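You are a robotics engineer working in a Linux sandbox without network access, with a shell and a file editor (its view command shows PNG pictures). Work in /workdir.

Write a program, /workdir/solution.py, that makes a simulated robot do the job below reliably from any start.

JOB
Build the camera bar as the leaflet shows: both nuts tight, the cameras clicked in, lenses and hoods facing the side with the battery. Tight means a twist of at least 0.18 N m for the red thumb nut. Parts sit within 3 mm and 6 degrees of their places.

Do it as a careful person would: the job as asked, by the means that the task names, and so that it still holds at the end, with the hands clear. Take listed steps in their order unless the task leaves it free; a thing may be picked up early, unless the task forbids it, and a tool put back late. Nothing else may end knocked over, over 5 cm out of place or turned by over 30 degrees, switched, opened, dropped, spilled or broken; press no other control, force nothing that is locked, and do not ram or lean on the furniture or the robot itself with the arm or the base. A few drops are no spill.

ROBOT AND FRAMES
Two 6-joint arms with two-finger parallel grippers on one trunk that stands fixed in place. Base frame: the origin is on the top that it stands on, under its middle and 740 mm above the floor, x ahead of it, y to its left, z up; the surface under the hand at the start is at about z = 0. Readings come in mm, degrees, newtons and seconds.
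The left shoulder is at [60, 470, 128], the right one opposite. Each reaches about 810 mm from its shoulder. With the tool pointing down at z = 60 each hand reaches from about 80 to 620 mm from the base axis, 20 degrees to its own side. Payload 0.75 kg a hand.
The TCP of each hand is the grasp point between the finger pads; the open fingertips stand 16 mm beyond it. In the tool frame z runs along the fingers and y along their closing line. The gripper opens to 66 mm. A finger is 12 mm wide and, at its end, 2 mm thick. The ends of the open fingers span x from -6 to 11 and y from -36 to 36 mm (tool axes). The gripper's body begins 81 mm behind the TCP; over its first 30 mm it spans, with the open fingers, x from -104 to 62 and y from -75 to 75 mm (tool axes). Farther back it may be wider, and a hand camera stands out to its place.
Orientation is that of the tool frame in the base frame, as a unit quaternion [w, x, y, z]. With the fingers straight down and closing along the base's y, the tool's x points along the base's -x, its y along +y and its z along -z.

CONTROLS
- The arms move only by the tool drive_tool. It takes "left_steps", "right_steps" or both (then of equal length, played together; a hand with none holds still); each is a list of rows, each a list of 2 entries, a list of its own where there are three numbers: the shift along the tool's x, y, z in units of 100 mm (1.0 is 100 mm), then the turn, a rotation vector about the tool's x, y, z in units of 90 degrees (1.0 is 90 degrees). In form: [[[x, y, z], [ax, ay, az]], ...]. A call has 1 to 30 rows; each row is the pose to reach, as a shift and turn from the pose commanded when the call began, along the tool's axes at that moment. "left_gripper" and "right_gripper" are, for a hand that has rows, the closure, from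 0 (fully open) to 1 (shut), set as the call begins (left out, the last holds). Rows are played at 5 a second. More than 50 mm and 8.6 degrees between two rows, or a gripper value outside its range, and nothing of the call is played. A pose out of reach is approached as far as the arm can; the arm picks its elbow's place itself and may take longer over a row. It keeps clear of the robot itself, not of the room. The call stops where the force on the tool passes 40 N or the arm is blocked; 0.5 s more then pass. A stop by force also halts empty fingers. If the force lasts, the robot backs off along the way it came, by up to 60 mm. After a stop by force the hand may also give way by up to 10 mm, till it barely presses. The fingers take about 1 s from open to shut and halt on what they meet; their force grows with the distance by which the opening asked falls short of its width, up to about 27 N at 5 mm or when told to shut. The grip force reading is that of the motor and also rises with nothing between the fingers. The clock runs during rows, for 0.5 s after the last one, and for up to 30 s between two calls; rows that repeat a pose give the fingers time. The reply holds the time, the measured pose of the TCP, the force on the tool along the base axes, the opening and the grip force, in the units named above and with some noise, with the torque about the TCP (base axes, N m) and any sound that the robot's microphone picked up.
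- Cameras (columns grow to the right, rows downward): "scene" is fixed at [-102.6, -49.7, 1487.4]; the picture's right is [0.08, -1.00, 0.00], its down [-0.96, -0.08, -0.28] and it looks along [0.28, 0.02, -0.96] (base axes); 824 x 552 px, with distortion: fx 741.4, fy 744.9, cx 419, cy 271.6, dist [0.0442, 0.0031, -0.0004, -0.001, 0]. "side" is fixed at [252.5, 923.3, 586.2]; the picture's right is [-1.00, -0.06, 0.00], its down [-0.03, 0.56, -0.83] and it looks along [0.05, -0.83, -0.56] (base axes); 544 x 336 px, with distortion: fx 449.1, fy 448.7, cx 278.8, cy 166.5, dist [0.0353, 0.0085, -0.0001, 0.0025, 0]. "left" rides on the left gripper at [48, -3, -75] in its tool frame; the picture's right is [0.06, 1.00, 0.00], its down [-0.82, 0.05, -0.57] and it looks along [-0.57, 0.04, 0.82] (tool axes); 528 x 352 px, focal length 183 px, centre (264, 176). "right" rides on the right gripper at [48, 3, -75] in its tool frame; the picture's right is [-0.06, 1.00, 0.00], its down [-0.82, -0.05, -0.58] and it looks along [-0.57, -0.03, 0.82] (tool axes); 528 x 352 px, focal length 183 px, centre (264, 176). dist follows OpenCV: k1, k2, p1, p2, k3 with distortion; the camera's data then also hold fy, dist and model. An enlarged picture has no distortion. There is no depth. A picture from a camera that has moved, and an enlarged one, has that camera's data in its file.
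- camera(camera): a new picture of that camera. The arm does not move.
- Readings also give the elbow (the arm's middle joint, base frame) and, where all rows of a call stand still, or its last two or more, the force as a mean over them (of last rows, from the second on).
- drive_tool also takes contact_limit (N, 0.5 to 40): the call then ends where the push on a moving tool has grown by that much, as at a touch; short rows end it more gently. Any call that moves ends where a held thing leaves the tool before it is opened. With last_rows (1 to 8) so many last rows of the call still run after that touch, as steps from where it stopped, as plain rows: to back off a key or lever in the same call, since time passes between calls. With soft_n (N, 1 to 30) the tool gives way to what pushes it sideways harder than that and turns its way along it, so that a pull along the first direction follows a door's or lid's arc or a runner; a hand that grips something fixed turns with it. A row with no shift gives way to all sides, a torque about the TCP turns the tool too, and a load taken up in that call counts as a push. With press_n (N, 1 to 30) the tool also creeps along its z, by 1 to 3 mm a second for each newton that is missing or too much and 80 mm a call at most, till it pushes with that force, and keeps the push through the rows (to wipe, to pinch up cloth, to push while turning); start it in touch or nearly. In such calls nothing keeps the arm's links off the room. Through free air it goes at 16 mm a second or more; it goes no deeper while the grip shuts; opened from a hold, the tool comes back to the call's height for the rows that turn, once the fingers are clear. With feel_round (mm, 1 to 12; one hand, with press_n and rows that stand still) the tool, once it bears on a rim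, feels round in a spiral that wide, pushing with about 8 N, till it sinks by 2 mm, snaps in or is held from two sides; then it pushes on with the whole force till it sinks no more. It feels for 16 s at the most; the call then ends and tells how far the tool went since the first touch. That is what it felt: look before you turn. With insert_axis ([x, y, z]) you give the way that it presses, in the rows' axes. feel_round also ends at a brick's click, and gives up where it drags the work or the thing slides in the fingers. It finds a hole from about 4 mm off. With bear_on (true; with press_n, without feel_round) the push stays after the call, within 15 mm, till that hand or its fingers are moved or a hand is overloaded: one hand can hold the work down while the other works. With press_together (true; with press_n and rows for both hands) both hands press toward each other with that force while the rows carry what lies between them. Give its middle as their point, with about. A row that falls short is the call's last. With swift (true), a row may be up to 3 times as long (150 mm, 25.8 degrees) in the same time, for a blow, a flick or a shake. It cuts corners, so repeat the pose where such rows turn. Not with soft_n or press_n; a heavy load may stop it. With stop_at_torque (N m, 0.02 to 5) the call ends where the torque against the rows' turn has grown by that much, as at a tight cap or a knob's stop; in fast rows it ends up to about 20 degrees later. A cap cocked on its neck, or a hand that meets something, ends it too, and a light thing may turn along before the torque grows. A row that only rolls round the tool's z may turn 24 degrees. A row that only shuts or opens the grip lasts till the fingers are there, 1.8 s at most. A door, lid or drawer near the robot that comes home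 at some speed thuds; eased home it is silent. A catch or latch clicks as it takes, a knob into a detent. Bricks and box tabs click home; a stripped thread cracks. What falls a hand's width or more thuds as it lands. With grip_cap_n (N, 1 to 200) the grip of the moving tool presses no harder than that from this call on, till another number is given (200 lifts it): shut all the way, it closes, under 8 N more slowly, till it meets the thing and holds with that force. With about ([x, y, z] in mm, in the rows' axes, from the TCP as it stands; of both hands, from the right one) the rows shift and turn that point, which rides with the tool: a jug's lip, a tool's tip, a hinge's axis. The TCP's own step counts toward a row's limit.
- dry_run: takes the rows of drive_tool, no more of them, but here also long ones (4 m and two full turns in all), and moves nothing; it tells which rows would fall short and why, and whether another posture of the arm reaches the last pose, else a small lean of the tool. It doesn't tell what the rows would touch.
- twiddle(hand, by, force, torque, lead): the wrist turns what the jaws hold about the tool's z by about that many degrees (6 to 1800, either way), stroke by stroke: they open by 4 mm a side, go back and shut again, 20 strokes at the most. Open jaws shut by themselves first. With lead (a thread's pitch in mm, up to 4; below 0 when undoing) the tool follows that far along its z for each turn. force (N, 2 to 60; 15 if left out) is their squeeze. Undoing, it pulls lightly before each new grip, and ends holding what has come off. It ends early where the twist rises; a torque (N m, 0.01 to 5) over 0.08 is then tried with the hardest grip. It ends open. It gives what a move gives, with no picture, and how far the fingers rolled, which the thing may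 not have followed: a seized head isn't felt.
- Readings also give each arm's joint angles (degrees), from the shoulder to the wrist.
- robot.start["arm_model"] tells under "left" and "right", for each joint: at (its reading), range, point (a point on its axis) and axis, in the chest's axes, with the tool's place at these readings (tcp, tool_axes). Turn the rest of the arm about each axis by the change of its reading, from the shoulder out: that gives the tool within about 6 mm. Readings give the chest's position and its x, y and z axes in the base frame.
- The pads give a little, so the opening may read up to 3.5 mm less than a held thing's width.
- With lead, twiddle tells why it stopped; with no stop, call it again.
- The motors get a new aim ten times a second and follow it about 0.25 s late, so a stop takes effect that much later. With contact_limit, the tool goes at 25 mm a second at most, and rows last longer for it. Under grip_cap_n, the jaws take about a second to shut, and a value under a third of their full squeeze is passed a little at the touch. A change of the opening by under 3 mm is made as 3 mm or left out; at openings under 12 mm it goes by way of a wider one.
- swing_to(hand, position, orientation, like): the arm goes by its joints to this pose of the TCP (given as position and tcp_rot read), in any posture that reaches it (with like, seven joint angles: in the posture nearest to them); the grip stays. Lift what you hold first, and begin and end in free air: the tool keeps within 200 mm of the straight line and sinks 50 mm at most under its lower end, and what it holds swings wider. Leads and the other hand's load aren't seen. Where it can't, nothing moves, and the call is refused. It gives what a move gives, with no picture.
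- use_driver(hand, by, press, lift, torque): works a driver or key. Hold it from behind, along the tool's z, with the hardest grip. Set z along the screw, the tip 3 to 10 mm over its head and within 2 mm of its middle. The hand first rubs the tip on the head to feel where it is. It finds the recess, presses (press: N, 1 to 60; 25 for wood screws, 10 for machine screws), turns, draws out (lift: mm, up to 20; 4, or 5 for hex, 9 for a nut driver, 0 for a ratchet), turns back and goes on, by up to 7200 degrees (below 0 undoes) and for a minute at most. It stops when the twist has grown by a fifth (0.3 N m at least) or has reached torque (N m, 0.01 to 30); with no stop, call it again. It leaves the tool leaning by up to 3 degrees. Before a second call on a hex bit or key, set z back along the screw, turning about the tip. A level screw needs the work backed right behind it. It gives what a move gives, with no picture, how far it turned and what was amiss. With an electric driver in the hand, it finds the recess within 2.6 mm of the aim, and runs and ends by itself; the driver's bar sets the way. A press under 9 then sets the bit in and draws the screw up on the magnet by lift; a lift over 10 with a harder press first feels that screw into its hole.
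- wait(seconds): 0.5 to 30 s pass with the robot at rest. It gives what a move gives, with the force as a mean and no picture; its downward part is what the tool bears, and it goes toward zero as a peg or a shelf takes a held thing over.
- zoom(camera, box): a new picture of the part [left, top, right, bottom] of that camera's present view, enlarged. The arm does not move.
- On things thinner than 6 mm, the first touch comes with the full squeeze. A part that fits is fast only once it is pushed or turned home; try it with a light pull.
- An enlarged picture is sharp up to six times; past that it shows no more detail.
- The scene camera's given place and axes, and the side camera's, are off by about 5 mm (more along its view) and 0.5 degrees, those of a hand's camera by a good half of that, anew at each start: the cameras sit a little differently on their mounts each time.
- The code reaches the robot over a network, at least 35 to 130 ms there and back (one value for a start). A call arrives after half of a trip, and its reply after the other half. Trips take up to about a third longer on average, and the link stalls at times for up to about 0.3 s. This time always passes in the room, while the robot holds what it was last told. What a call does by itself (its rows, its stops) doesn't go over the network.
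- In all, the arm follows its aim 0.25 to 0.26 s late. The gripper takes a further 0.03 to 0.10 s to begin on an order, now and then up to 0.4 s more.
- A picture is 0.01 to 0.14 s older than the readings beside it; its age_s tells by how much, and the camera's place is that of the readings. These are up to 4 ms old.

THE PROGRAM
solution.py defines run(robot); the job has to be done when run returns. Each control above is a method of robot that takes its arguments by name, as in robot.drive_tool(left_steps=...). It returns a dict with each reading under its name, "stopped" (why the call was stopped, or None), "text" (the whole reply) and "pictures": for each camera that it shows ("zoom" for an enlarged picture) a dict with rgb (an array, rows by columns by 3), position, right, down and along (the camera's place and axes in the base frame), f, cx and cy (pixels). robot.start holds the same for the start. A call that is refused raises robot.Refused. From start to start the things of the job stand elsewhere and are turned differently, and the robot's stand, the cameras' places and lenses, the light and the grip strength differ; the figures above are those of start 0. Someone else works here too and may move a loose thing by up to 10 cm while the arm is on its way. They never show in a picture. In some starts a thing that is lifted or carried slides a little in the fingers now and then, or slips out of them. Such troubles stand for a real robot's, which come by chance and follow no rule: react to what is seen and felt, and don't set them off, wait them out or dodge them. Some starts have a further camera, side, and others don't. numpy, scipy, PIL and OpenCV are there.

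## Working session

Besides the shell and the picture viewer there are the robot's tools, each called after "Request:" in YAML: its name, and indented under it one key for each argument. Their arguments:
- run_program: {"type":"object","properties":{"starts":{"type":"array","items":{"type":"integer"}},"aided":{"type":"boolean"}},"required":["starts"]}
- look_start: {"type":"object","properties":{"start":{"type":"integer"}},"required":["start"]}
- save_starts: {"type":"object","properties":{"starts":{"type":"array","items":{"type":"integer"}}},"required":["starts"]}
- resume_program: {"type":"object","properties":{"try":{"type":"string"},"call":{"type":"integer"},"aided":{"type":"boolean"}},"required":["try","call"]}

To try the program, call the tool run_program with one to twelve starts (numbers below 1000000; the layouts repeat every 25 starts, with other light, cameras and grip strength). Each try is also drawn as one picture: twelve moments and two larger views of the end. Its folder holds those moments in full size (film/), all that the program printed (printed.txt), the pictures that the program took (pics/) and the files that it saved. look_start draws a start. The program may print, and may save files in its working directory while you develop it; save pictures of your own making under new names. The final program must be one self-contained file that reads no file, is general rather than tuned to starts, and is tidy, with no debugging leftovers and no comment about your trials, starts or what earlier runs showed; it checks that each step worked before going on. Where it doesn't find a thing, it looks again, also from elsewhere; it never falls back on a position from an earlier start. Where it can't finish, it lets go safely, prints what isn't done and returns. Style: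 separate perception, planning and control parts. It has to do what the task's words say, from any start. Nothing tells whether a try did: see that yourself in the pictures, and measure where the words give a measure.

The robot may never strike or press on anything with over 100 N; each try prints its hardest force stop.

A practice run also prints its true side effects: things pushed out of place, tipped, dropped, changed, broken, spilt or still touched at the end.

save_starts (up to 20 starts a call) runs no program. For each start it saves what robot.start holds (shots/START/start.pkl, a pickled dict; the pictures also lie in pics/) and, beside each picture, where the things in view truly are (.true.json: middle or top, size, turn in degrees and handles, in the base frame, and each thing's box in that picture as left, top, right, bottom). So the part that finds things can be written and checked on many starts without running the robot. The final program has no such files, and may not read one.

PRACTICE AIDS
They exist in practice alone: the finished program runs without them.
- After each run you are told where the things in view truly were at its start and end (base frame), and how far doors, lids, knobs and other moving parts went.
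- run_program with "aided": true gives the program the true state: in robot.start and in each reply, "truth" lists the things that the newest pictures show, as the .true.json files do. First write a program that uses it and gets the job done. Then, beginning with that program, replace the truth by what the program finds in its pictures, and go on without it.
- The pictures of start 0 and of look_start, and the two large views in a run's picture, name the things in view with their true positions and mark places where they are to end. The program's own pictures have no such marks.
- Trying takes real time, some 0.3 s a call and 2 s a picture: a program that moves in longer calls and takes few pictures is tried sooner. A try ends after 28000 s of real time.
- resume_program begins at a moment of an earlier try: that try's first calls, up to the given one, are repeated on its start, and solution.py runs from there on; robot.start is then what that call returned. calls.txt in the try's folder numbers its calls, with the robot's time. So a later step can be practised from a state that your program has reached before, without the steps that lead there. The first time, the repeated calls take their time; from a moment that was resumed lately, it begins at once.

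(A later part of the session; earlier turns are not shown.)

```bash
cd /workdir; cat src/n_skills.py src/z_job.py
```

```text
# ======================================================================================
# CONTROL: taking, carrying and fitting parts
# ======================================================================================

class Handler:
    """Brings a part into a hand in such a way that it can be built in.

    intent is the hand and pose last made for, and fumbles counts the mishaps since the last part was taken.
    """

    def __init__(self, world, mover, scout):
        self.world, self.mover, self.scout, self.arms = world, mover, scout, mover.arms
        self.intent, self.fumbles = None, 0

    def holder(self, thing):
        return next((arm for arm in self.arms.values() if arm.thing is thing), None)

    def plan(self, step, thing, near=None):
        arm = self.holder(thing)
        for awkward in (False, True):
            planner = GraspPlanner(self.world, thing, step, self.mover.parked_bodies(), arm and (arm.hand, arm.grasp), awkward)
            transfer = planner.plan(near)
            if transfer:
                break
        log("  plan", thing.kind.name, thing.middle, describe(transfer))  # DEV
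        if arm and not transfer:
            self.unload(arm)
            raise Mishap(f"the {thing.kind.name} could not be used as it was held")
        return transfer

    def clear_way(self, step):
        """Sets aside the parts of later steps that a hand still holds, or that would be hemmed in by then."""
        later = [thing for thing in self.world.loose(*PARTS) if thing.kind is not step.kind]
        for thing in sorted(later, key=lambda thing: not self.holder(thing)):
            vetted, thing.vetted, own = thing.vetted, True, self.world.last_step(thing.kind)
            if self.holder(thing) or not vetted and GraspPlanner(self.world, thing, own, self.mover.parked_bodies()).hemmed_in():
                self.set_aside(thing)

    def set_aside(self, thing):
        """Moves a part of a later step to a free spot, if that can be done; tells whether it has."""
        step = self.world.last_step(thing.kind)
        transfer = self.plan(step, thing)
        if transfer and transfer.start is not None:
            transfer = self.approach(step, thing, transfer)
            if self.pick(self.arms[transfer.hand], thing, transfer):
                transfer = self.plan(step, thing)
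        if transfer:
            self.set_down(self.arms[transfer.hand], transfer.end)
        return bool(transfer)

    def choose(self, step):
        """The part to be built in next, with its first carry: one that is held or badly seated, or else the easiest."""
        things, place = self.world.loose(step.kind), apply(self.world.place_of(step), step.kind.middle)
        things = ([thing for thing in things if self.holder(thing)]
                  or [thing for thing in things if np.linalg.norm(thing.middle - place) < 35] or things)
        plans = [(thing, self.plan(step, thing)) for thing in things]
        if any(transfer for _, transfer in plans):
            return min((plan for plan in plans if plan[1]), key=lambda plan: plan[1].cost)
        neighbours = [(np.linalg.norm(other.middle - point), other) for point in [place] + [thing.middle for thing in things]
                      for other in self.world.loose(*PARTS) if other.kind is not step.kind]
        for distance, other in sorted(neighbours, key=lambda entry: entry[0]):
            if distance < 150 and self.set_aside(other):
                break
        raise Mishap(f"no {step.kind.name} can be taken as things lie")

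    def fetch(self, step):
        """Tells the arm that holds a part for the step, and the pose at which it can let the part go."""
        thing, transfer = self.choose(step)
        for _ in range(8):
            slid = transfer.start is None
            if not slid:
                transfer = self.approach(step, thing, transfer)
                slid = self.pick(self.arms[transfer.hand], thing, transfer)
            arm, unsure = self.arms[transfer.hand], len(thing.options) > 1
            if unsure:
                self.scout.show(arm)
            if unsure or slid:
                transfer = self.plan(step, thing)
            if transfer.last:
                return arm, transfer.end
            self.set_down(arm, transfer.end)
            transfer = self.plan(step, thing)
            if transfer is None:
                break
        raise Mishap(f"the {thing.kind.name} cannot be turned as it is needed")

    def approach(self, step, thing, transfer):
        """Takes the open hand over a thing and plans anew with what its camera shows, till the plan stands."""
        for _ in range(5):
            arm, tool = self.arms[transfer.hand], transfer.start @ transfer.grasp.pose
            self.intent = arm.hand, tool
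            self.mover.park(self.mover.other(arm))
            router = self.mover.router(arm, transfer.grasp.opening)
            line = arm.kinematics.solve(np.array([tool @ shift(z=-back) for back in (42, 56, 70, 84)]))
            free = np.cumprod(np.r_[True, ((arm.kinematics.room(line) > 1) & (router.clearance(line) > 6))[1:]])
            if not self.mover.go(arm, line[free.sum() - 1], transfer.grasp.opening):
                raise Mishap(f"there is no way to the {thing.kind.name}")
            self.scout.inspect(arm, thing)
            transfer = self.plan(step, thing, self.intent)
            if transfer is None:
                break
            if transfer.hand == arm.hand and np.less(gap_between(tool, transfer.start @ transfer.grasp.pose), (12, 12)).all():
                return transfer
        raise Mishap(f"the {thing.kind.name} cannot be taken as it lies")

    def pick(self, arm, thing, transfer):
        """Takes and lifts a thing; tells whether it sits in the hand otherwise than planned."""
        grasp, thing.pose = transfer.grasp, transfer.start
        self.move(arm, thing.pose @ grasp.pose @ shift(z=-42), pace=20, opening=grasp.opening)
        before = thing.pose
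        self.scout.inspect(arm, thing)
        if gap_between(before, thing.pose)[1] > 45:
            raise Mishap(f"the {thing.kind.name} is not as it was")
        tool = thing.pose @ grasp.pose
        self.move(arm, tool @ shift(z=-30), tool @ shift(z=-1))
        arm.settle(tool, PINCH, 1.3, 1.0, 2)
        if gap_between(tool, arm.pose)[0] > 7:
            raise Mishap(f"the hand does not get to the {thing.kind.name}")
        width = arm.grip(0.0)
        log("  grip", width, grasp.width, twist_between(tool, arm.pose))  # DEV
        if not -4.5 < width - grasp.width < 2.5:
            raise Mishap(f"the fingers did not shut on the {thing.kind.name}")
        arm.thing, arm.grasp, self.fumbles = thing, Grasp(inverse(thing.pose) @ arm.pose, grasp.width), 0
        arm.grasp.pose[:3, 3] -= arm.grasp.pose[:3, 1] * (arm.grasp.pose[:3, 1] @ (arm.grasp.pose - grasp.pose)[:3, 3])
        self.move(arm, shift(z=Station.RISE) @ arm.pose, pace=9)
        self.check_grip(arm)
        self.scout.check_held(arm)
        return not np.less(gap_between(grasp.pose, arm.grasp.pose), (3, 5)).all()

    @staticmethod
    def check_grip(arm):
        if not arm.holds:
            raise Mishap(f"the {arm.thing.kind.name} has slipped out of the hand")

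    @staticmethod
    def move(arm, *targets, **options):
        stopped = arm.line(*targets, **options)
        if stopped:
            raise Mishap(f"the {arm.hand} hand was stopped ({stopped})")

    def carry(self, arm, pose, rise):
        """Takes the held thing to so many mm over a pose."""
        self.intent = arm.hand, pose @ arm.grasp.pose
        if not self.mover.go(arm, arm.kinematics.solve(shift(z=rise) @ pose @ arm.grasp.pose)):
            raise Mishap(f"there is no way for the {arm.thing.kind.name}")
        self.check_grip(arm)

    def set_down(self, arm, pose):
        thing = arm.thing
        self.carry(arm, pose, Station.RISE)
        self.scout.check_held(arm)
        tool = pose @ arm.grasp.pose
        self.move(arm, shift(z=6) @ tool)
        self.move(arm, shift(z=-1.5) @ tool, pace=5)
        thing.level = apply(pose, thing.kind.middle)[2] - thing.kind.height(pose) / 2
        self.let_go(arm)
        self.draw_back(arm, 42, 56, 70)
        self.scout.inspect(arm, thing)

    def unload(self, arm):
        """Puts down what a hand holds, however it sits there; it has to be found anew."""
        thing = arm.thing
        tool = unloading(self.mover.router(arm), thing.kind.boxes.at(inverse(arm.grasp.pose)), self.world.spots(40))
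        if tool is None:
            raise Mishap(f"there is no room to put the {thing.kind.name} down")
        self.carry(arm, tool @ inverse(arm.grasp.pose), 40)
        arm.line(tool, pace=6, free=False, contact_limit=15)
        self.let_go(arm)
        self.world.lose(thing)
        self.draw_back(arm, 56)

    @staticmethod
    def let_go(arm):
        arm.thing.pose = arm.pose @ inverse(arm.grasp.pose)
        opening, arm.thing, arm.grasp = arm.grasp.opening, None, None
        arm.grip(opening)

    def draw_back(self, arm, *distances):
        """Takes the open hand back along its fingers, by the first of some distances at which it is clear."""
        targets = np.array([arm.pose @ shift(z=-distance) for distance in distances])
        joints = arm.kinematics.solve(targets)
        target = targets[np.where(arm.kinematics.room(joints) > 0, self.mover.router(arm).clearance(joints, 9.0), -99).argmax()]
        for _ in range(3):
            arm.sync()
            self.move(arm, target)
            log("  drawn back", targets.tolist().index(target.tolist()), twist_between(target, arm.pose))  # DEV
            if gap_between(target, arm.pose)[0] < 7:
                return
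            arm.synced = False
        raise Mishap(f"the {arm.hand} hand does not come back")

    def back_off(self, arm):
        """After a mishap, takes a hand clear of what it has met; it keeps what it still holds, and nothing else."""
        arm.synced = False
        if arm.thing:
            arm.grip(0.0)
            if arm.holds:
                arm.thing.pose = arm.pose @ inverse(arm.grasp.pose)
            else:
                self.world.lose(arm.thing)
                self.let_go(arm)
        elif arm.value("finger_force") > 5:
            arm.grip(arm.opening + 10)
        if arm.pose[2, 3] < 320:
            ways = [shift(z=36) @ arm.pose, arm.pose @ shift(z=-40)][::1 if arm.thing else -1]
            joints = arm.kinematics.solve(np.array(ways))
            router = self.mover.router(arm)
            good = (arm.kinematics.room(joints) > -2) & (router.clearance(joints) > min(router.clearance(arm.joints), 3.0) - 1)
            if good.any():
                arm.sync()
                arm.line(ways[good.argmax()], pace=9)

    def recover(self):
        """Takes the hands clear after a mishap; a part is put down after its second one, to be taken anew."""
        if self.intent:
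            self.world.shunned.append(self.intent)
        self.fumbles += 1
        for arm in self.arms.values():
            self.back_off(arm)
        for arm in self.arms.values():
            if arm.thing and self.fumbles % 2 == 0:
                self.unload(arm)


class Fitter:
    """Puts a held part in its place, and makes it fast there."""

    TIGHT, TIGHT_ENOUGH = 0.34, 0.27

    def __init__(self, world, scout, handler):
        self.world, self.scout, self.handler, self.mover = world, scout, handler, handler.mover

    def fit(self, arm, step, end):
        thing, clicks = arm.thing, arm.link.clicks
        self.handler.carry(arm, self.world.gate_of(step) @ end, step.depth + 10)
        checkpoint("over " + step.kind.name, (arm, step))  # DEV
        if step.gate:
            self.pass_gate(arm, step)
        self.insert(arm, step)
        if step.kind is CAMERA and arm.link.clicks == clicks:
            arm.press(16, 24, 30)
        clicked = step.kind is CAMERA and arm.link.clicks > clicks
        held = arm.pose
        self.handler.let_go(arm)
        if clicked:
            thing.pose, step.thing, step.fast = self.world.place_of(step), thing, True
        self.lay_flat(arm, step.kind, held)
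        if step.gate:
            self.handler.draw_back(arm, Station.CLEAR)
            self.handler.move(arm, self.world.gate_of(step) @ arm.pose, pace=6)
        else:
            self.handler.draw_back(arm, Station.CLEAR, 48, 62)
        if not clicked:
            self.check_seat(arm, step, thing)

    def pass_gate(self, arm, step):
        """Lines the hand up in front of the place, and takes it in slowly."""
        for _ in range(2):
            tool = shift(z=step.depth + 8) @ self.scout.take_aim(arm, step)
            arm.settle(self.world.gate_of(step) @ tool, -80 * Z)
        log("  gate", self.mover.router(arm).clearance(arm.kinematics.solve(np.array([tool, shift(z=-20) @ tool]))))  # DEV
        self.handler.move(arm, tool, pace=6)

    def lay_flat(self, arm, kind, held):
        """Nudges a part that was tipped forward in the hand at the pose held, so that it sinks into its pocket."""
        along, back = self.world.foot.pose[:3, :2].T
        if kind is RECORDER:
            self.handler.move(arm, shift(*-7 * back) @ held, held, pace=4, free=False)
        if kind is BATTERY:
            swung = nudged(held @ shift(z=-85), np.r_[0, 0, 0, 7.5 * along]) @ shift(z=85)
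            self.handler.move(arm, swung, pace=4, free=False)
            arm.grip(58.0)

    def check_seat(self, arm, step, thing):
        """Takes a part that has been let go for built in, if it sits as it should."""
        off = self.scout.find_at_place(arm, step, thing)
        aside, above = 2.2 if step.kind is HOOD else 3.5, 8.0 if step.kind is NUT else 4.5
        if np.hypot(*off[:2]) > aside or off[2] > step.proud + above or (np.abs(off[3:]) > 5.5).any():
            raise Mishap(f"the {step.kind.name} does not sit right")
        play = np.clip(off * (1, 1, 0, 0, 0, 1), -1.5, 1.5)
        thing.pose = thing.kind.alike(self.world.place_of(step), thing.pose) @ nudged(shift(z=step.proud), play)
        step.thing, step.fast = thing, not step.proud

    def make_fast(self, step):
        if step.kind is NUT:
            self.tighten(step)
        else:
            self.click_in(step)
        step.thing.pose, step.fast = shift(z=-step.proud) @ step.thing.pose, True

    def line_up(self, arm, step):
        """Holds the part over its place, in line with it; tells the tool's pose that seats it."""
        for _ in range(4):
            tool = self.scout.take_aim(arm, step)
            point = apply(inverse(arm.grasp.pose), (0, 0, 0))
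            miss = np.hypot(*(apply(tool, point) - apply(arm.pose, point))[:2])
            turned = gap_between(tool, arm.pose)[1]
            log("  line up", miss, turned)  # DEV
            if miss < 2.5 and turned < 2:
                break
            self.handler.move(arm, shift(z=step.depth + 10) @ tool)
        return tool

    def enter(self, arm, step):
        """Lowers the part till it goes in; where it lands on a rim instead, it is lifted and tried a little aside.

        Tells the tool's pose that seats the part.
        """
        for _ in range(3):
            tool, hole = self.line_up(arm, step), HoleSearch()
            point = apply(inverse(arm.grasp.pose), (0, 0, 0))
            for _ in range(7):
                aim = shift(*hole.likeliest()) @ tool
                self.handler.move(arm, shift(z=step.depth + 5) @ aim, pace=7)
                arm.settle(shift(z=step.depth + 4.5) @ aim, point)
                for deep in (4, 7):
                    self.handler.move(arm, shift(z=step.depth - deep) @ aim, pace=4, free=False)
                    landed = apply(arm.pose, point) - apply(tool, point)
                    log("  landed", hole.likeliest(), landed - step.depth * Z, arm.force)  # DEV
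                    if landed[2] < step.depth - 3:
                        return shift(*landed[:2]) @ tool
                hole.rule_out(landed[:2])
            self.handler.move(arm, shift(z=step.depth + 10) @ tool, pace=7)
        raise Mishap(f"the {step.kind.name} does not go in")

    def insert(self, arm, step):
        """Lowers the part into its place, square with the foot; a cradle or hood that binds drops once it is let go."""
        seat = self.enter(arm, step) @ inverse(arm.grasp.pose)
        if step.snug:
            seat = self.world.place_of(step) @ shift(y=-step.snug) @ step.entry
            height = min(step.depth - 4, (arm.pose @ inverse(arm.grasp.pose) - seat)[2, 3] - 1)
            self.handler.move(arm, shift(z=height) @ seat @ arm.grasp.pose, pace=4, free=False)
        if step.kind in (CRADLE, CAMERA, HOOD):
            seat = frame(step.kind.alike(self.world.foot.pose @ step.place, seat)[:3, :3], seat[:3, 3])
        self.handler.move(arm, shift(z={NUT: 4, BATTERY: 0}.get(step.kind, -4)) @ seat @ arm.grasp.pose, pace=5, free=False)
        if step.kind is not NUT and self.way_left(arm, step) > 4.5:
            arm.press(12)
            if self.way_left(arm, step) > (0.8 * step.depth if step.kind in (CRADLE, HOOD) else 4.5):
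                raise Mishap(f"the {step.kind.name} does not go down")

    def way_left(self, arm, step):
        """How far the held part is seen to be above where it is to be let go."""
        miss = twist_between(self.scout.take_aim(arm, step) @ inverse(arm.grasp.pose), arm.thing.pose)
        log("  down", miss, arm.force)  # DEV
        return miss[2] - step.proud

    def click_in(self, step):
        """Presses a camera home with the tips of the shut fingers."""
        camera = step.thing
        holds = [shift(z=CAMERA.size[2]) @ turn(2, yaw) @ turn(1, 180 + lean) @ shift(z=-16)
                 for lean in (0, 10, 20, 30) for yaw in range(0, 360, 30)]
        tools = camera.pose @ np.array(holds)
        for arm in self.mover.nearest_first(camera.middle):
            router = Router(arm.kinematics, gripper_boxes(0.0), self.world.obstacles(camera))
            joints = arm.kinematics.solve(np.array([shift(z=40) @ tools, shift(z=-5) @ tools]))
            good = np.flatnonzero(((arm.kinematics.room(joints) > 4) & (router.clearance(joints) > 4)).all(axis=0))
            if len(good) and self.mover.go(arm, joints[0, good[0]], 40.0):
                self.scout.find_build(self.scout.site_views(arm, step))
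                clicks, tool = arm.link.clicks, camera.pose @ holds[good[0]]
                self.handler.move(arm, shift(z=15) @ tool, opening=0.0)
                self.handler.move(arm, tool, pace=5, free=False)
                arm.press(18, 26, 30)
                self.handler.draw_back(arm, 30)
                if arm.link.clicks > clicks:
                    return
        raise Mishap("the camera does not click in")

    def plan_stroke(self, step, opening):
        """The arm that is to turn a nut, and the joint angles along its stroke."""
        place, plans = shift(*step.thing.pose[:2, 3], self.world.place_of(step)[2, 3]), []
        for arm in self.mover.nearest_first(place[:3, 3]):
            obstacles = Boxes.join(self.world.obstacles(step.thing), self.mover.parked_bodies()[arm.hand])
            plans.append((arm, nut_stroke(Router(arm.kinematics, gripper_boxes(opening), obstacles), place)))
        return max(plans, key=lambda plan: min(len(plan[1]), 24))

    def tighten(self, step):
        """Runs a nut down its stud, stroke by stroke, and pulls it tight; a leaning hand runs it with a lighter grip."""
        opening = 36.0
        arm, stroke = self.plan_stroke(step, opening)
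        log("  stroke", arm.hand, len(stroke), stroke[0] if len(stroke) else None)  # DEV
        if len(stroke) < 4 or not self.mover.go(
                arm, arm.kinematics.solve(arm.kinematics.forward(stroke[0]) @ shift(z=-30)), opening):
            raise Mishap("there is no way to the nut")
        before = self.world.place_of(step)
        self.scout.find_build(self.scout.site_views(arm, step))
        tools = shift(*(self.world.place_of(step) - before)[:3, 3]) @ arm.kinematics.forward(stroke)
        stroke, force = arm.kinematics.solve(tools), 200.0 if tilt_between(tools[0, :3, 2], -Z) < 5 else 13.0
        square = int(np.abs(stroke[:-3, 5] + 10).argmin())
        self.handler.move(arm, tools[0], pace=7)
        for _ in range(400 // len(stroke)):
            self.grip_nut(arm, stroke[0], force)
            snug = arm.follow([stroke[1:] - stroke[0] + arm.joints], 48.0, free=False, stop_at_torque=0.12)
            log("  turned", arm.value("width"), twist_between(tools[0] @ shift(*PINCH), arm.pose @ shift(*PINCH)), snug)  # DEV
            self.wind_back(arm, stroke[square if snug else 0, 5], opening)
            if snug:
                self.grip_nut(arm, stroke[square])
                if self.pull_tight(arm):
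                    arm.grip(opening)
                    self.handler.move(arm, arm.pose @ shift(z=-30))
                    return
                self.wind_back(arm, stroke[0, 5], opening)
        raise Mishap("the nut does not get tight")

    @staticmethod
    def grip_nut(arm, joints, force=200.0):
        arm.settle(arm.kinematics.forward(joints), PINCH, 1.0, 1.8, 3)
        arm.rest()
        if abs(arm.grip(0.0, force) - 24.5) > 4:
            raise Mishap("the fingers did not shut on the nut")

    @staticmethod
    def wind_back(arm, roll, opening):
        """Opens the fingers and rolls them back to an angle of the last joint."""
        arm.grip(opening)
        arm.sync()
        if arm.follow([np.r_[arm.joints[:5], roll]], 60.0):
            raise Mishap("the hand met something beside the nut")

    def pull_tight(self, arm):
        """Rolls the hand on in small steps, till the twist is ample or the fingers slip; tells whether it was enough."""
        twists = [0.0]
        while len(twists) < 17 and np.mean(twists[-2:]) < self.TIGHT:
            arm.play([arm.aim @ turn(2, 3)] * 3)
            twists.append(-arm.pose[:3, 2] @ arm.value("ft_torque"))
        log("  twists", np.array(twists))  # DEV
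        return np.mean(twists[-2:]) > self.TIGHT or np.convolve(twists, np.ones(3) / 3).max() > self.TIGHT_ENOUGH


# ======================================================================================
# THE JOB
# ======================================================================================

class Job:
    """Works through the leaflet."""

    TRIES = 9

    def __init__(self, robot):
        self.link = Link(robot)
        calibration = Calibration(robot.start)
        self.world = World(calibration.kinematics)
        self.arms = {hand: Arm(hand, self.link, calibration) for hand in HANDS}
        self.mover = Mover(self.world, self.arms)
        self.scout = Scout(self.world, calibration, Eyes(self.link, calibration, self.arms), self.mover)
        self.handler = Handler(self.world, self.mover, self.scout)
        self.fitter = Fitter(self.world, self.scout, self.handler)

    def build(self):
        self.persist(self.look_round)
        while self.world.next_step:
            self.persist(self.take_step)
            if not self.world.next_step:
                self.persist(lambda: self.scout.search(PARTS))

    def look_round(self):
        self.scout.calibrate()
        self.scout.search([TRAY] + PARTS)

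    def take_step(self):
        step = self.world.next_step
        checkpoint(step.kind.name)  # DEV
        self.handler.clear_way(step)
        if step.thing is None:
            arm, end = self.handler.fetch(step)
            self.fitter.fit(arm, step, end)
        if not step.fast:
            self.fitter.make_fast(step)

    def persist(self, action):
        """Tries an action till it works, with the hands drawn back and a fresh look after each mishap."""
        for attempt in range(self.TRIES):
            try:
                if attempt:
                    self.recover()
                action()
                self.world.shunned.clear()
                return
            except (Mishap, ValueError) as mishap:
                print(f"Trying again: {mishap}.")
                log("MISHAP", mishap, _tb.format_exc() if isinstance(mishap, ValueError) else "")  # DEV
        raise Failure("no try has worked")

    def recover(self):
        self.handler.recover()
        if self.world.surveyed:
            self.scout.search(PARTS)

    def give_up(self, reason):
        """Puts down what the hands hold, draws them clear and tells what is left to do."""
        left = [step.kind.name for step in self.world.steps if not step.fast]
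        print(f"Stopped: {reason}. Not built in: {', '.join(left) or 'nothing'}.")
        log("NOT DONE", reason, _tb.format_exc()[-900:])  # DEV
        for arm in sorted(self.arms.values(), key=lambda arm: arm.thing is not None):
            with contextlib.suppress(Mishap):
                self.handler.back_off(arm)
                if arm.thing:
                    self.handler.unload(arm)
                self.mover.park(arm)


def run(robot):
    job = Job(robot)
    job = dev_begin(job)  # DEV
    try:
        job.build()
    except Exception as trouble:
        job.give_up(trouble)
```

```bash
cd /workdir; cat src/c_vision.py src/m_scout.py | head -c 29500
```

```text
# ======================================================================================
# PERCEPTION: pictures and the edges in them
# ======================================================================================

class View:
    """One picture without distortion, with the camera's pose as it is read and as it is believed."""

    def __init__(self, picture):
        rgb = np.ascontiguousarray(picture["rgb"])
        self.focal = np.array([picture["f"], picture.get("fy", picture["f"])], float)
        self.centre = np.array([picture["cx"], picture["cy"]], float) - 0.5
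        if np.any(picture.get("dist", 0)):
            matrix = np.array([[self.focal[0], 0, self.centre[0]], [0, self.focal[1], self.centre[1]], [0, 0, 1]])
            rgb = cv2.undistort(rgb, matrix, np.array(picture["dist"], float))
        self.image = cv2.GaussianBlur(rgb.astype(np.float32), (0, 0), 0.6)
        self.size = np.array(rgb.shape[1::-1])
        axes = np.column_stack([picture["right"], picture["down"], picture["along"]])
        self.read = frame(Rotation.from_matrix(axes).as_matrix(), picture["position"])
        self.pose, self.blockers, self.camera, self.joints, self.tool = self.read, [], None, None, None

    def around(self, point, radius, pixel):
        """The part of the picture within a radius of a point, scaled so that a pixel is that many mm there."""
        middle, depth = self.project(point)
        scale = min(depth / self.focal[0] / pixel, 1.5)
        part, half = copy.copy(self), int(radius * self.focal[0] * scale / depth)
        low = np.maximum(middle * scale - half, 0).round()
        part.size = np.maximum(np.minimum(middle * scale + half, self.size * scale) - low, 8).astype(int)
        part.focal, part.centre = self.focal * scale, self.centre * scale - low
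        matrix = np.column_stack([np.eye(2) * scale, -low])
        part.image = cv2.warpAffine(self.image, matrix, tuple(part.size), borderMode=cv2.BORDER_REPLICATE)
        return part

    def silhouette(self, shape, pose, grow=0):
        """The mask of the pixels that a shape covers, grown or shrunk by some pixels."""
        mask = np.zeros(self.size[::-1], np.uint8)
        for corners in shape.corners:
            pixels, depth = self.project(apply(pose, corners))
            if depth.min() > 5:
                cv2.fillConvexPoly(mask, cv2.convexHull(np.clip(pixels, -2e4, 2e4).round().astype(np.int32)), 1)
        disc = cv2.getStructuringElement(cv2.MORPH_ELLIPSE, (2 * abs(grow) + 1,) * 2)
        return (cv2.dilate if grow > 0 else cv2.erode)(mask, disc) > 0

    def unblocked(self, margin):
        """The mask of the pixels that are clear of the view's blockers."""
        free = np.ones(self.size[::-1], bool)
        for shape, pose in self.blockers:
            free &= ~self.silhouette(shape, pose, margin)
        return free

    def project(self, points):
        local = apply(inverse(self.pose), points)
        depth = np.maximum(local[..., 2:], 1e-3)
        return local[..., :2] / depth * self.focal + self.centre, local[..., 2]

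    def inside(self, pixels, margin=0):
        return np.all((pixels >= margin) & (pixels <= self.size - 1 - margin), axis=-1)

    def rays(self, pixels):
        flat = (np.asarray(pixels, float) - self.centre) / self.focal
        return np.concatenate([flat, np.ones_like(flat[..., :1])], axis=-1) @ self.pose[:3, :3].T

    def on_level(self, pixels, z):
        """Where the pixels' rays meet the level z."""
        rays, eye = self.rays(pixels), self.pose[:3, 3]
        return eye + rays * ((z - eye[2]) / rays[..., 2:])

    def hidden(self, points, others):
        """Which points are behind one of the (shape, pose) pairs or behind the view's own blockers."""
        hidden = np.zeros(len(points), bool)
        for shape, pose in itertools.chain(others, self.blockers):
            back = inverse(pose)
            hidden |= shape.hides(apply(back, self.pose[:3, 3]), apply(back, points))
        return hidden

    def sample(self, pixels, image=None):
        pixels = np.asarray(pixels, np.float32)
        flat = pixels.reshape(-1, 2)
        padded = np.resize(flat, ((len(flat) // 1024 + 1) * 1024, 2)).reshape(-1, 1024, 2)
        image = self.image if image is None else image
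        values = cv2.remap(image, padded, None, cv2.INTER_LINEAR, borderMode=cv2.BORDER_REPLICATE)
        return values.reshape((-1,) + image.shape[2:])[:len(flat)].reshape(pixels.shape[:-1] + image.shape[2:])


class Contour:
    """Short pieces of the edges that a view shows of a shape at a pose."""

    def __init__(self, view, shape, pose, others=(), spacing=11.0):
        table = shape.edges
        ends = [view.project(apply(pose, table[:, k:k + 3])) for k in (0, 3)]
        near = np.maximum(np.minimum(ends[0][1], ends[1][1]), 25.0)
        length = np.linalg.norm(table[:, 3:6] - table[:, :3], axis=1)
        span = np.minimum(np.linalg.norm(ends[1][0] - ends[0][0], axis=1), 2 * length * view.focal[0] / near)
        counts = np.clip(np.round(span / spacing), 1, 80).astype(int)
        index = np.repeat(np.arange(len(table)), counts)
        share = (np.concatenate([np.arange(n) for n in counts]) + 0.5) / counts[index]
        self.index, self.share = index, share
        eye = apply(inverse(pose), view.pose[:3, 3])
        points, outward, weight = self.locate(table, eye)
        step = (table[index, 3:6] - table[index, :3]) / counts[index, None] * 0.4
        pixels, depth = view.project(apply(pose, points))
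        keep = (weight > 0) & (depth > 20) & view.inside(pixels, 3)
        for offset in (-1, 1):
            probe = (points + 0.35 * outward + offset * step)[keep]
            keep[keep] = ~(shape.hides(eye, probe) | view.hidden(apply(pose, probe), others))
        half = (view.project(apply(pose, points + step))[0] - view.project(apply(pose, points - step))[0]) / 2
        size = np.linalg.norm(half, axis=1)
        keep &= size > 0.3
        self.index, self.share, self.points = index[keep], share[keep], points[keep]
        self.pixels, self.half = pixels[keep], half[keep]
        self.normal = unit(self.half[:, ::-1] * (1, -1))
        self.weight = weight[keep] * np.minimum(size[keep] / (0.4 * spacing), 1.0)
        self.offsets = self.strengths = None

    def locate(self, table, eye):
        """The pieces' middles as the eye sees them, the way out of the shape there, and their weights."""
        row = table[self.index]
        along = unit(row[:, 3:6] - row[:, :3])
        axis = row[:, :3] + self.share[:, None] * (row[:, 3:6] - row[:, :3])
        n1, n2, radius = row[:, 6:9], row[:, 9:12], row[:, 12]
        sight = eye - axis
        rod = ~n1.any(axis=1)
        seen1, seen2 = (n1 * sight).sum(1) > radius, (n2 * sight).sum(1) > radius
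        across = sight - along * (sight * along).sum(1, keepdims=True)
        side = unit(np.cross(along, across))
        side *= np.where(rod, np.where(np.arange(len(row)) % 2, 1, -1), np.sign((side * (n1 + n2)).sum(1)))[:, None]
        lean = np.clip(radius / np.maximum(np.linalg.norm(across, axis=1), 1e-6), 0, 0.9)[:, None]
        tangent = side * np.sqrt(1 - lean ** 2) + unit(across) * lean
        crease = (seen1 & seen2) | ((radius == 0) & ~rod)
        outward = np.where(crease[:, None], unit(n1 + n2), tangent)
        weight = row[:, 13] * (rod | seen1 | seen2) / np.where(crease, 1 + radius ** 2, 1)
        return axis + radius[:, None] * outward, outward, weight

    def search(self, view, reach, keep=3):
        """Finds the few strongest steps of colour across each piece, within reach pixels."""
        steps = np.arange(-reach - 1.5, reach + 1.6, 0.75)
        lines = self.pixels[:, None] + np.linspace(-1, 1, 5)[:, None] * self.half[:, None]
        profile = view.sample(lines[:, :, None] + steps[:, None] * self.normal[:, None, None]).mean(axis=1)
        change = profile[:, 2:] - profile[:, :-2]
        grey = change.mean(axis=2, keepdims=True)
        slope = np.sqrt(grey[..., 0] ** 2 + 1.5 * ((change - grey) ** 2).sum(axis=2))
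        before, here, after = slope[:, :-2], slope[:, 1:-1], slope[:, 2:]
        where = steps[2:-2] + 0.75 * 0.5 * (before - after) / np.minimum(before - 2 * here + after, -1e-6)
        contrast = here / (np.sqrt(profile[:, 2:-2].mean(axis=2) + 10.0) * 0.9)
        strength = np.where((here > before) & (here >= after), contrast ** 2 / (1 + contrast ** 2), 0.0)
        best = np.argsort(-strength, axis=1)[:, :keep]
        self.strengths = np.take_along_axis(strength, best, 1)
        self.offsets = np.where(self.strengths > 0, np.take_along_axis(where, best, 1), 1e3)
        return self

    def match(self, view, pose, blur):
        """How far each piece lies from its step in pixels, and how sure that match is (0 to 1)."""
        moved = ((view.project(apply(pose, self.points))[0] - self.pixels) * self.normal).sum(1)
        apart = self.offsets - moved[:, None]
        odds = self.strengths * np.exp(-0.5 * (apart / blur) ** 2)
        total = odds.sum(1)
        return (odds * apart).sum(1) / (total + 1e-12), total / (total + 0.12)

    def rows(self, view, pose, pivot):
        """How the pieces move across their edges, in pixels, with a twist of the shape about the pivot."""
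        world = apply(pose, self.points)
        local = apply(inverse(view.pose), world)
        scaled = self.normal * view.focal / local[:, 2:]
        gradient = np.column_stack([scaled, -(scaled * local[:, :2]).sum(1) / local[:, 2]]) @ view.pose[:3, :3].T
        return np.hstack([gradient, np.radians(np.cross(world - pivot, gradient))])


class EdgeMap:
    """How strong an edge of each of eight directions is near each pixel of an image."""

    def __init__(self, image, slack):
        image = cv2.GaussianBlur(image, (0, 0), 0.3 + 0.15 * slack)
        grey = image.mean(axis=2, keepdims=True)
        channels = np.concatenate([grey, 1.2 * (image - grey)], axis=2)
        scale = (1.0 + 0.15 * slack) / (np.sqrt(grey + 10.0) * 0.9 * 8 / 1.5)
        gx, gy = (cv2.Sobel(channels, cv2.CV_32F, *order) * scale for order in ((1, 0), (0, 1)))
        xx, xy, yy = (cv2.GaussianBlur((a * b).sum(axis=2), (0, 0), 0.8) for a, b in ((gx, gx), (gx, gy), (gy, gy)))
        disc = cv2.getStructuringElement(cv2.MORPH_ELLIPSE, (2 * int(slack) + 1,) * 2)
        layers = []
        for angle in np.arange(8) * np.pi / 8:
            c, s = np.cos(angle), np.sin(angle)
            across, along = c * c * xx + 2 * c * s * xy + s * s * yy, s * s * xx - 2 * c * s * xy + c * c * yy
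            energy = np.maximum(across - 4 * along, 0)
            layer = cv2.GaussianBlur(cv2.dilate(energy / (0.6 + energy), disc), (0, 0), 0.3 + 0.4 * slack)
            layers.append(layer - 0.5 * cv2.blur(layer, (8 * int(slack) + 9,) * 2))
        self.layers = np.pad(np.stack(layers).astype(np.float32), ((0, 0), (1, 1), (1, 1)))

    def score(self, pixels, normals, weights):
        """The mean response of pieces at pixels (placings, pieces, 2) with these normals and weights."""
        layer = np.round(np.arctan2(normals[..., 1], normals[..., 0]) * 8 / np.pi).astype(int) % 8
        u = np.clip(np.round(pixels[..., 0]).astype(int) + 1, 0, self.layers.shape[2] - 1)
        v = np.clip(np.round(pixels[..., 1]).astype(int) + 1, 0, self.layers.shape[1] - 1)
        return self.layers[layer, v, u] @ weights / weights.sum()


def likely_poses(view, shape, pose, covariance, others=(), count=6, slack=3):
    """Tries many poses drawn from the covariance of a twist and returns the few that suit the edges best."""
    contour = Contour(view, shape, pose, others)
    if len(contour.points) < 5:
        return [pose]
    random = np.random.default_rng(0)
    chosen = random.permutation(len(contour.points))[:140]
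    values, vectors = np.linalg.eigh(covariance)
    draws = random.standard_normal((12000, 6)) * 1.3
    twists = draws @ (vectors * np.sqrt(np.maximum(values, 0))).T
    spins = Rotation.from_rotvec(twists[:, 3:], degrees=True).as_matrix()
    world = (contour.points[chosen] @ pose[:3, :3].T) @ spins.transpose(0, 2, 1) + (pose[:3, 3] + twists[:, :3])[:, None]
    pixels = view.project(world)[0]
    scores = EdgeMap(view.image, slack).score(pixels, contour.normal[chosen], contour.weight[chosen])
    found = []
    for k in np.argsort(-scores)[:400]:
        if all(np.abs(pixels[k] - pixels[j]).mean() > 0.7 * slack for j in found):
            found.append(k)
            if len(found) == count:
                break
    return [nudged(pose, twists[k]) for k in found]


class Fit:
    """The pose near a guess at which a shape's edges lie best on those in some views.

    score is the share of the edges that is found, seen their length in pieces, merit what speaks for the pose
    against other ways to lie, and information the inverse covariance of its twist from the pictures alone.
    """

    def __init__(self, views, shape, guess, doubt, others=(), reaches=(6, 4, 3, 2), start=None):
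        self.pose, prior = guess if start is None else start, np.linalg.inv(doubt)
        for reach in reaches:
            contours = [(view, Contour(view, shape, self.pose, others).search(view, reach)) for view in views]
            for blur in reach * np.array([0.6, 0.45, 0.35, 0.3]):
                self.information, pull = np.eye(6) * 1e-6, -prior @ twist_between(guess, self.pose)
                for view, contour in contours:
                    apart, sure = contour.match(view, self.pose, blur)
                    rows = contour.rows(view, self.pose, self.pose[:3, 3])
                    weighted = rows.T * (sure * contour.weight / blur ** 2)
                    self.information, pull = self.information + weighted @ rows, pull + weighted @ apart
                self.pose = nudged(self.pose, np.linalg.solve(self.information + prior, pull))
        self.seen = sum(contour.weight.sum() for _, contour in contours)
        self.score = sum(c.match(view, self.pose, 0.7)[1] @ c.weight for view, c in contours) / (self.seen + 2.0)
        self.doubt, self.merit = np.linalg.inv(self.information + prior), self.seen * (self.score - 0.45)

    @classmethod
    def anywhere(cls, view, shape, guess, doubt, others=(), count=6):
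        """The best fit within the whole of the doubt, which may be many pixels wide."""
        starts = [guess] + likely_poses(view, shape, guess, doubt, others, count)
        return max((cls([view], shape, guess, doubt, others, (5, 3, 2), start) for start in starts),
                   key=lambda fit: fit.score)

    @classmethod
    def closely(cls, views, shape, guess, doubt, others=()):
        """The best fit in a wide view, the first one, refined with closer views."""
        rough = cls.anywhere(views[0], shape, guess, doubt, others)
        return cls(views, shape, guess, doubt, others, start=rough.pose)


class Lie:
    """How a loose thing lies in some views: the fit of its shape, and whether that is flat on its level or askew.

    expected tells that it lies much as it was guessed to.
    """

    FLAT = np.diag([4.0, 4.0, 0.6, 0.25, 0.25, 4.0]) ** 2
    ASKEW = np.diag([4.0, 4.0, 6.0, 10.0, 10.0, 6.0]) ** 2

    def __init__(self, views, kind, guess, flat, others):
        self.views, self.kind, self.others, self.flat, self.expected = views, kind, others, flat, True
        self.fit = Fit.closely(views, kind.shape, guess, self.FLAT if flat else self.ASKEW / 4, others)

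    def reconsider(self, level):
        """Tries all ways in which the thing could lie there, and takes one that suits clearly better."""
        base = np.r_[apply(self.fit.pose, self.kind.middle)[:2], level]
        for flat, doubt in ((True, self.FLAT), (False, self.ASKEW)):
            starts = self.likely_ways(base, flat)[:14]
            rough = [Fit(self.views[:1], self.kind.shape, start, doubt, self.others, (7, 5, 3, 2)) for start in starts]
            fits = [Fit(self.views, self.kind.shape, starts[k], doubt, self.others, start=rough[k].pose)
                    for k in np.argsort([-fit.merit for fit in rough])[:5]]
            best = max(fits, key=lambda fit: fit.merit, default=self.fit)
            log("  reconsidered", flat, self.fit.score, self.fit.merit, best.score, best.merit, best.pose[2, :3])  # DEV
            if best.merit > self.fit.merit + (1.5 + 0.02 * best.seen) * (-1 if flat and not self.flat else 1):
                self.fit, self.flat, self.expected = best, flat, False
        if self.kind in ENDS:
            end, length = ENDS[self.kind]
            fits = [Fit(self.views, self.kind.shape, pose, self.FLAT / 4, self.others)
                    for pose in (self.fit.pose, self.fit.pose @ shift(z=length) @ turn(0, 180))]
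            ends = [Fit(self.views, end, fit.pose, self.FLAT / 25, (), (4, 2)) for fit in fits]
            merits = [fit.seen * (fit.score - 0.27) for fit in ends]
            log("  ends", fits[0].score, fits[1].score, *merits)  # DEV
            if fits[1].score > fits[0].score - 0.15 and merits[1] > merits[0] + 0.5:
                self.fit = fits[1]

    def convinces(self, familiar):
        """Whether the thing is there; as many a box suits some way to lie, a new one has to show its colour too."""
        view, kind, fit = self.views[-1], self.kind, self.fit
        if familiar and self.expected:
            return shows(view, kind, fit)
        return fit.score > (0.45 if kind is NUT else 0.6) and coloured(view, kind, fit.pose)

    def likely_ways(self, base, flat):
        """For each way to lie and each half turn, the pose near a point that suits the wide view best, in their order."""
        view, kind, random = self.views[0], self.kind, np.random.default_rng(0)
        edges, reach = EdgeMap(view.image, 3), min(10 + kind.size.max() / 7, 28)
        slides = np.array(list(itertools.product(*[np.arange(-reach, reach, 2.5)] * 2, (0,) if flat else (0, 12))))
        leans = [np.eye(4)] + [turn(axis, angle) for axis in (0, 1) for angle in (-22, 22, 45) if not flat]
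        found = []
        for rest, lean, yaws in itertools.product(kind.rests, leans, np.arange(0, 360, 10).reshape(2, -1)):
            tried = []
            for spin in (turn(2, yaw) @ lean @ LYING[rest] for yaw in yaws):
                pose = shift(*base + kind.height(spin) / 2 * Z) @ spin @ shift(*-kind.middle)
                contour = Contour(view, kind.shape, pose, self.others)
                some = random.permutation(len(contour.points))[:50]
                if len(some) > 5:
                    pixels = view.project(apply(pose, contour.points[some]) + slides[:, None])[0]
                    scores = edges.score(pixels, contour.normal[some], contour.weight[some])
                    tried.append((scores.max(), shift(*slides[scores.argmax()]) @ pose))
            found += sorted(tried, key=lambda entry: -entry[0])[:1]
        return [pose for _, pose in sorted(found, key=lambda entry: -entry[0])]


def fit_pinched(views, kind, guess, pinch, others):
    """The fit of a thing between the finger pads, where it can slide along them and turn about their closing line."""
    def fit_near(pose, slide, swing):
        lever = np.eye(6)
        lever[:3, 3:] = np.radians(np.cross(np.eye(3), pose[:3, 3] - pinch[:3, 3])).T
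        doubt = lever @ doubt_in(pinch, [slide, 0.8, slide, 0.7, swing, 0.7]) @ lever.T
        return Fit.closely(views, kind.shape, pose, doubt, others)

    fit = fit_near(guess, 2.0, 3.0)
    if fit.score > 0.64:
        return fit
    swung = [pinch @ turn(1, angle) @ inverse(pinch) @ guess for angle in (-36, -18, 0, 18, 36)]
    slid = max((fit_near(pose, 9.0, 7.0) for pose in swung), key=lambda fit: fit.merit)
    log("  slid?", fit.score, slid.score, slid.seen, twist_between(guess, slid.pose))  # DEV
    return slid if slid.score > max(fit.score + 0.08, 0.62) else fit


def tints(image):
    """Redness, blueness and lightness on a logarithmic scale."""
    red, green, blue = np.moveaxis(np.log(image + 4.0), -1, 0)
    return np.stack([red - green, blue - green, (red + green + blue) / 3], axis=-1)


def coloured(view, kind, pose):
    """Whether what a view shows within a kind's outline could be its colour."""
    tint, free = tints(view.image), view.unblocked(0)
    body = tint[view.silhouette(kind.shape, pose, -2) & free]
    ring = tint[view.silhouette(kind.shape, pose, 22) & ~view.silhouette(kind.shape, pose, 4) & free]
    if not len(body) or not len(ring):
        return False
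    seen = np.median(body, axis=0) - Z * np.median(ring[:, 2])
    log("   colour", seen)  # DEV
    return all(low < value < high for value, (low, high) in zip(seen, CLOSE_COLOURS[kind.colour]))


def shows(view, kind, fit):
    """Whether a fit is good enough to be a thing of its kind; a knurled nut may be told by its redness instead."""
    if kind is not NUT or fit.score > 0.62:
        return fit.score > 0.5
    redness, body = tints(view.image)[..., 0], view.silhouette(kind.shape, fit.pose, -2) & view.unblocked(0)
    return fit.score > 0.2 and body.any() and (redness[body] > np.percentile(redness, 20) + 0.3).mean() > 0.7


def spots_in_view(kind, pose, view, others=()):
    """The pixels of those of a kind's spots that face the camera with nothing in their way."""
    points, normals = apply(pose, kind.spots[:, 0] + kind.spots[:, 1]), kind.spots[:, 1] @ pose[:3, :3].T
    pixels, depth = view.project(points)
    facing = (unit(view.pose[:3, 3] - points) * normals).sum(axis=1) > 0.3
    return pixels[facing & (depth > 0) & view.inside(pixels, 3) & ~view.hidden(points, others)]


def spot_votes(kind, pose, view, others=()):
    """For each lookalike, 1 if the view shows its spots, -1 if it shows the plain body there, else 0."""
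    votes = np.zeros(len(kind.lookalikes))
    body = view.silhouette(kind.shape, pose, -1)
    if not len(kind.spots) or not body.any():
        return votes
    hue = np.r_[COLOURS[kind.colour][:2], 0.0]
    tone = (tints(cv2.GaussianBlur(view.image, (0, 0), 1.5)) @ (unit(hue) / 0.22 if hue.any() else Z / 0.9)).astype(np.float32)
    seen = [view.sample(pixels, tone) if len(pixels) > 1 else np.zeros(0)
            for pixels in (spots_in_view(kind, pose @ alike, view, others) for alike in kind.lookalikes)]
    for k, tones in enumerate(seen):
        if len(tones):
            plain = np.percentile(tone[body], 70) if hue.any() else np.concatenate(seen).max()
            votes[k] = 1 if np.median(tones) < plain - 1 else -1
            log("   spots", kind.name, k, plain - tones)  # DEV
    return votes


def wall_votes(kind, pose, view):
    """For each lookalike of a hood, 1 if the view shows its back wall, -1 if it shows the background there, else 0."""
    redness, free = tints(cv2.GaussianBlur(view.image, (0, 0), 1.0))[..., 0], view.unblocked(2)
    inner, outer = ([view.silhouette(kind.shape, pose @ alike, grow) for alike in kind.lookalikes] for grow in (-3, 3))
    votes = np.zeros(2)
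    for k in (0, 1):
        wall, roof = inner[k] & ~outer[1 - k] & free, inner[0] & inner[1] & free
        beside = (cv2.dilate(wall.astype(np.uint8), np.ones((41, 41))) > 0) & ~outer[0] & ~outer[1] & free
        if min(wall.sum(), roof.sum(), beside.sum()) > 400:
            own, body = (np.median(redness[part]) - np.median(redness[beside]) for part in (wall, roof))
            log("   wall", k, wall.sum(), own, body)  # DEV
            votes[k] = (body > 0.15) * (int(own > 0.7 * body) - int(own < 0.35 * body))
    return votes


def votes_in(view, kind, pose, others=()):
    """How well each of a kind's lookalikes suits a view."""
    return wall_votes(kind, pose, view) if kind is HOOD else spot_votes(kind, pose, view, others)


# ======================================================================================
# CONTROL: looking, to keep the world up to date
# ======================================================================================

class Scout:
    """Moves the cameras about, and enters what they show in the world and in the calibration."""

    STANDING = np.diag([2.0, 2.0, 0.8, 0.3, 0.3, 1.0]) ** 2
    SLIDING = np.diag([0.5, 0.5, 0.1, 0.15, 0.15, 0.4]) ** 2

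    def __init__(self, world, calibration, eyes, mover):
        self.world, self.calibration, self.eyes, self.mover = world, calibration, eyes, mover
        self.arms = mover.arms

    def calibrate(self):
        """Lets all cameras see the foot, and begins again if it has been moved meanwhile."""
        for _ in range(4):
            self.world.clear()
            self.search([FOOT], hands=False)
            if not self.world.of(FOOT):
                raise Failure("the foot is not to be found")
            foot = self.world.foot
            view = self.eyes.close("scene", apply(foot.pose, FOOT.shape.points), 30)
            before = Fit([view], FOOT.shape, foot.pose, np.diag([5, 5, 10, 0.7, 0.7, 2]) ** 2)
            self.calibration.begin(foot.pose)
            self.calibration.add(view, before.pose, before.information)
            seen = [self.sight_foot(arm) for arm in self.arms.values()]
            self.clear_view()
            later = self.eyes.close("scene", apply(foot.pose, FOOT.shape.points), 30)
            later.pose = view.pose
            after = Fit([later], FOOT.shape, before.pose, np.diag([5, 5, 0.5, 0.1, 0.1, 2]) ** 2)
            log("calibration", seen, before.score, after.score, gap_between(before.pose, after.pose), self.calibration.values)  # DEV
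            if all(seen) and after.score > 0.8 * before.score and np.less(gap_between(before.pose, after.pose), (1.0, 0.5)).all():
                self.world.clear()
                self.world.add(FOOT, self.calibration.foot())
                self.mover.margins = dict.fromkeys(HANDS, 0.0)
                return
        raise Failure("the cameras could not be calibrated on the foot")

    def sight_foot(self, arm, count=9):
        """Looks at the foot from postures that differ as much as they can; tells whether enough of them saw it."""
        self.mover.park(self.mover.other(arm))
        groups = [vantages(self.mover.router(arm), arm.mount, self.world.foot.middle, distances, 20, 65)
                  for distances in ((240, 360), (360, 600))]
        choices, far = np.vstack(groups), np.repeat([0, 1], [len(group) for group in groups])
        novelty, good = np.full(len(choices), 90.0), 0
        for _ in range(2 * count):
            index = self.mover.go_near(arm, choices, -60 * novelty + 1e4 * far * (good < 2))
            if index is None:
                break
            novelty = np.minimum(novelty, np.linalg.norm((choices - choices[index]) * (1, 1.5, 1.5, 0.6, 1, 0.3), axis=1))
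            wide, foot = self.eyes.wide(arm.hand), self.calibration.foot()
            doubt = self.calibration.foot_doubt(wide)
            rough = Fit.anywhere(wide, FOOT.shape, foot, doubt, count=12)
            close = self.eyes.close(arm.hand, apply(rough.pose, FOOT.shape.points))
            fit = Fit([close], FOOT.shape, foot, doubt, start=rough.pose)
            log("  foot", rough.score, fit.score, fit.seen, twist_between(foot, fit.pose))  # DEV
            keep_picture(close, [(FOOT.shape, fit.pose)], "cal")  # DEV
            if fit.score > 0.55 and fit.seen > 50:
                self.calibration.add(close, fit.pose, fit.information)
                good += 1
                if good == count:
                    break
        return good >= count - 3

    def clear_view(self):
        for arm in self.arms.values():
            self.mover.park(arm)

    def search(self, kinds, hands=True):
        """Looks for the things of these kinds that the world lacks, from one place after another till it has them.

        Things that have been lost may lie anyhow; the more views fail to show them, the less clear they need be.
        """
        self.clear_view()
        scene, lost, surveys = self.eyes.table(), self.world.surveyed, []
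        if lost:
            self.review(scene)
        elif self.take_from(self.survey(scene, 0), kinds, 0.76):
            return
        for count, view in enumerate(itertools.chain([scene], self.hand_views() if hands else ())):
            surveys.append(self.survey(view, 2 if lost else 1))
            least = max(0.84 - 0.03 * count, 0.62) if lost else 0.76
            if any(self.take_from(survey, kinds, least) for survey in surveys):
                return
        self.world.doubted.clear()

    def survey(self, view, effort):
        return Survey(view, self.world.level_at, self.world.doubt_at, effort)

    def review(self, view):
        """Follows the build in the scene camera's view, and forgets the things that have left their places."""
        world, survey = self.world, self.survey(view, 0)
        shape, around = world.shape_of(world.built), view.around(world.foot.middle, 330, 1.4)
        for spread in (3, 15, 50):
            fit = Fit.anywhere(around, shape, world.foot.levelled, np.diag([spread, spread, 1, 0.2, 0.2, spread / 4]) ** 2)
            log("  review build", fit.score, twist_between(world.foot.pose, fit.pose))  # DEV
            if fit.score > 0.5:
                world.move(world.built, fit.pose)
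                break
        for step in world.exposed:
            log("  review built", step.kind.name, survey.examine(step.kind, step.thing.pose)[0])  # DEV
        for thing in world.built:
            survey.take(thing.kind, thing.pose)
        for thing in set(world.loose(*PARTS)) - {arm.thing for arm in self.arms.values()}:
            mark = survey.examine(thing.kind, thing.levelled)[
```

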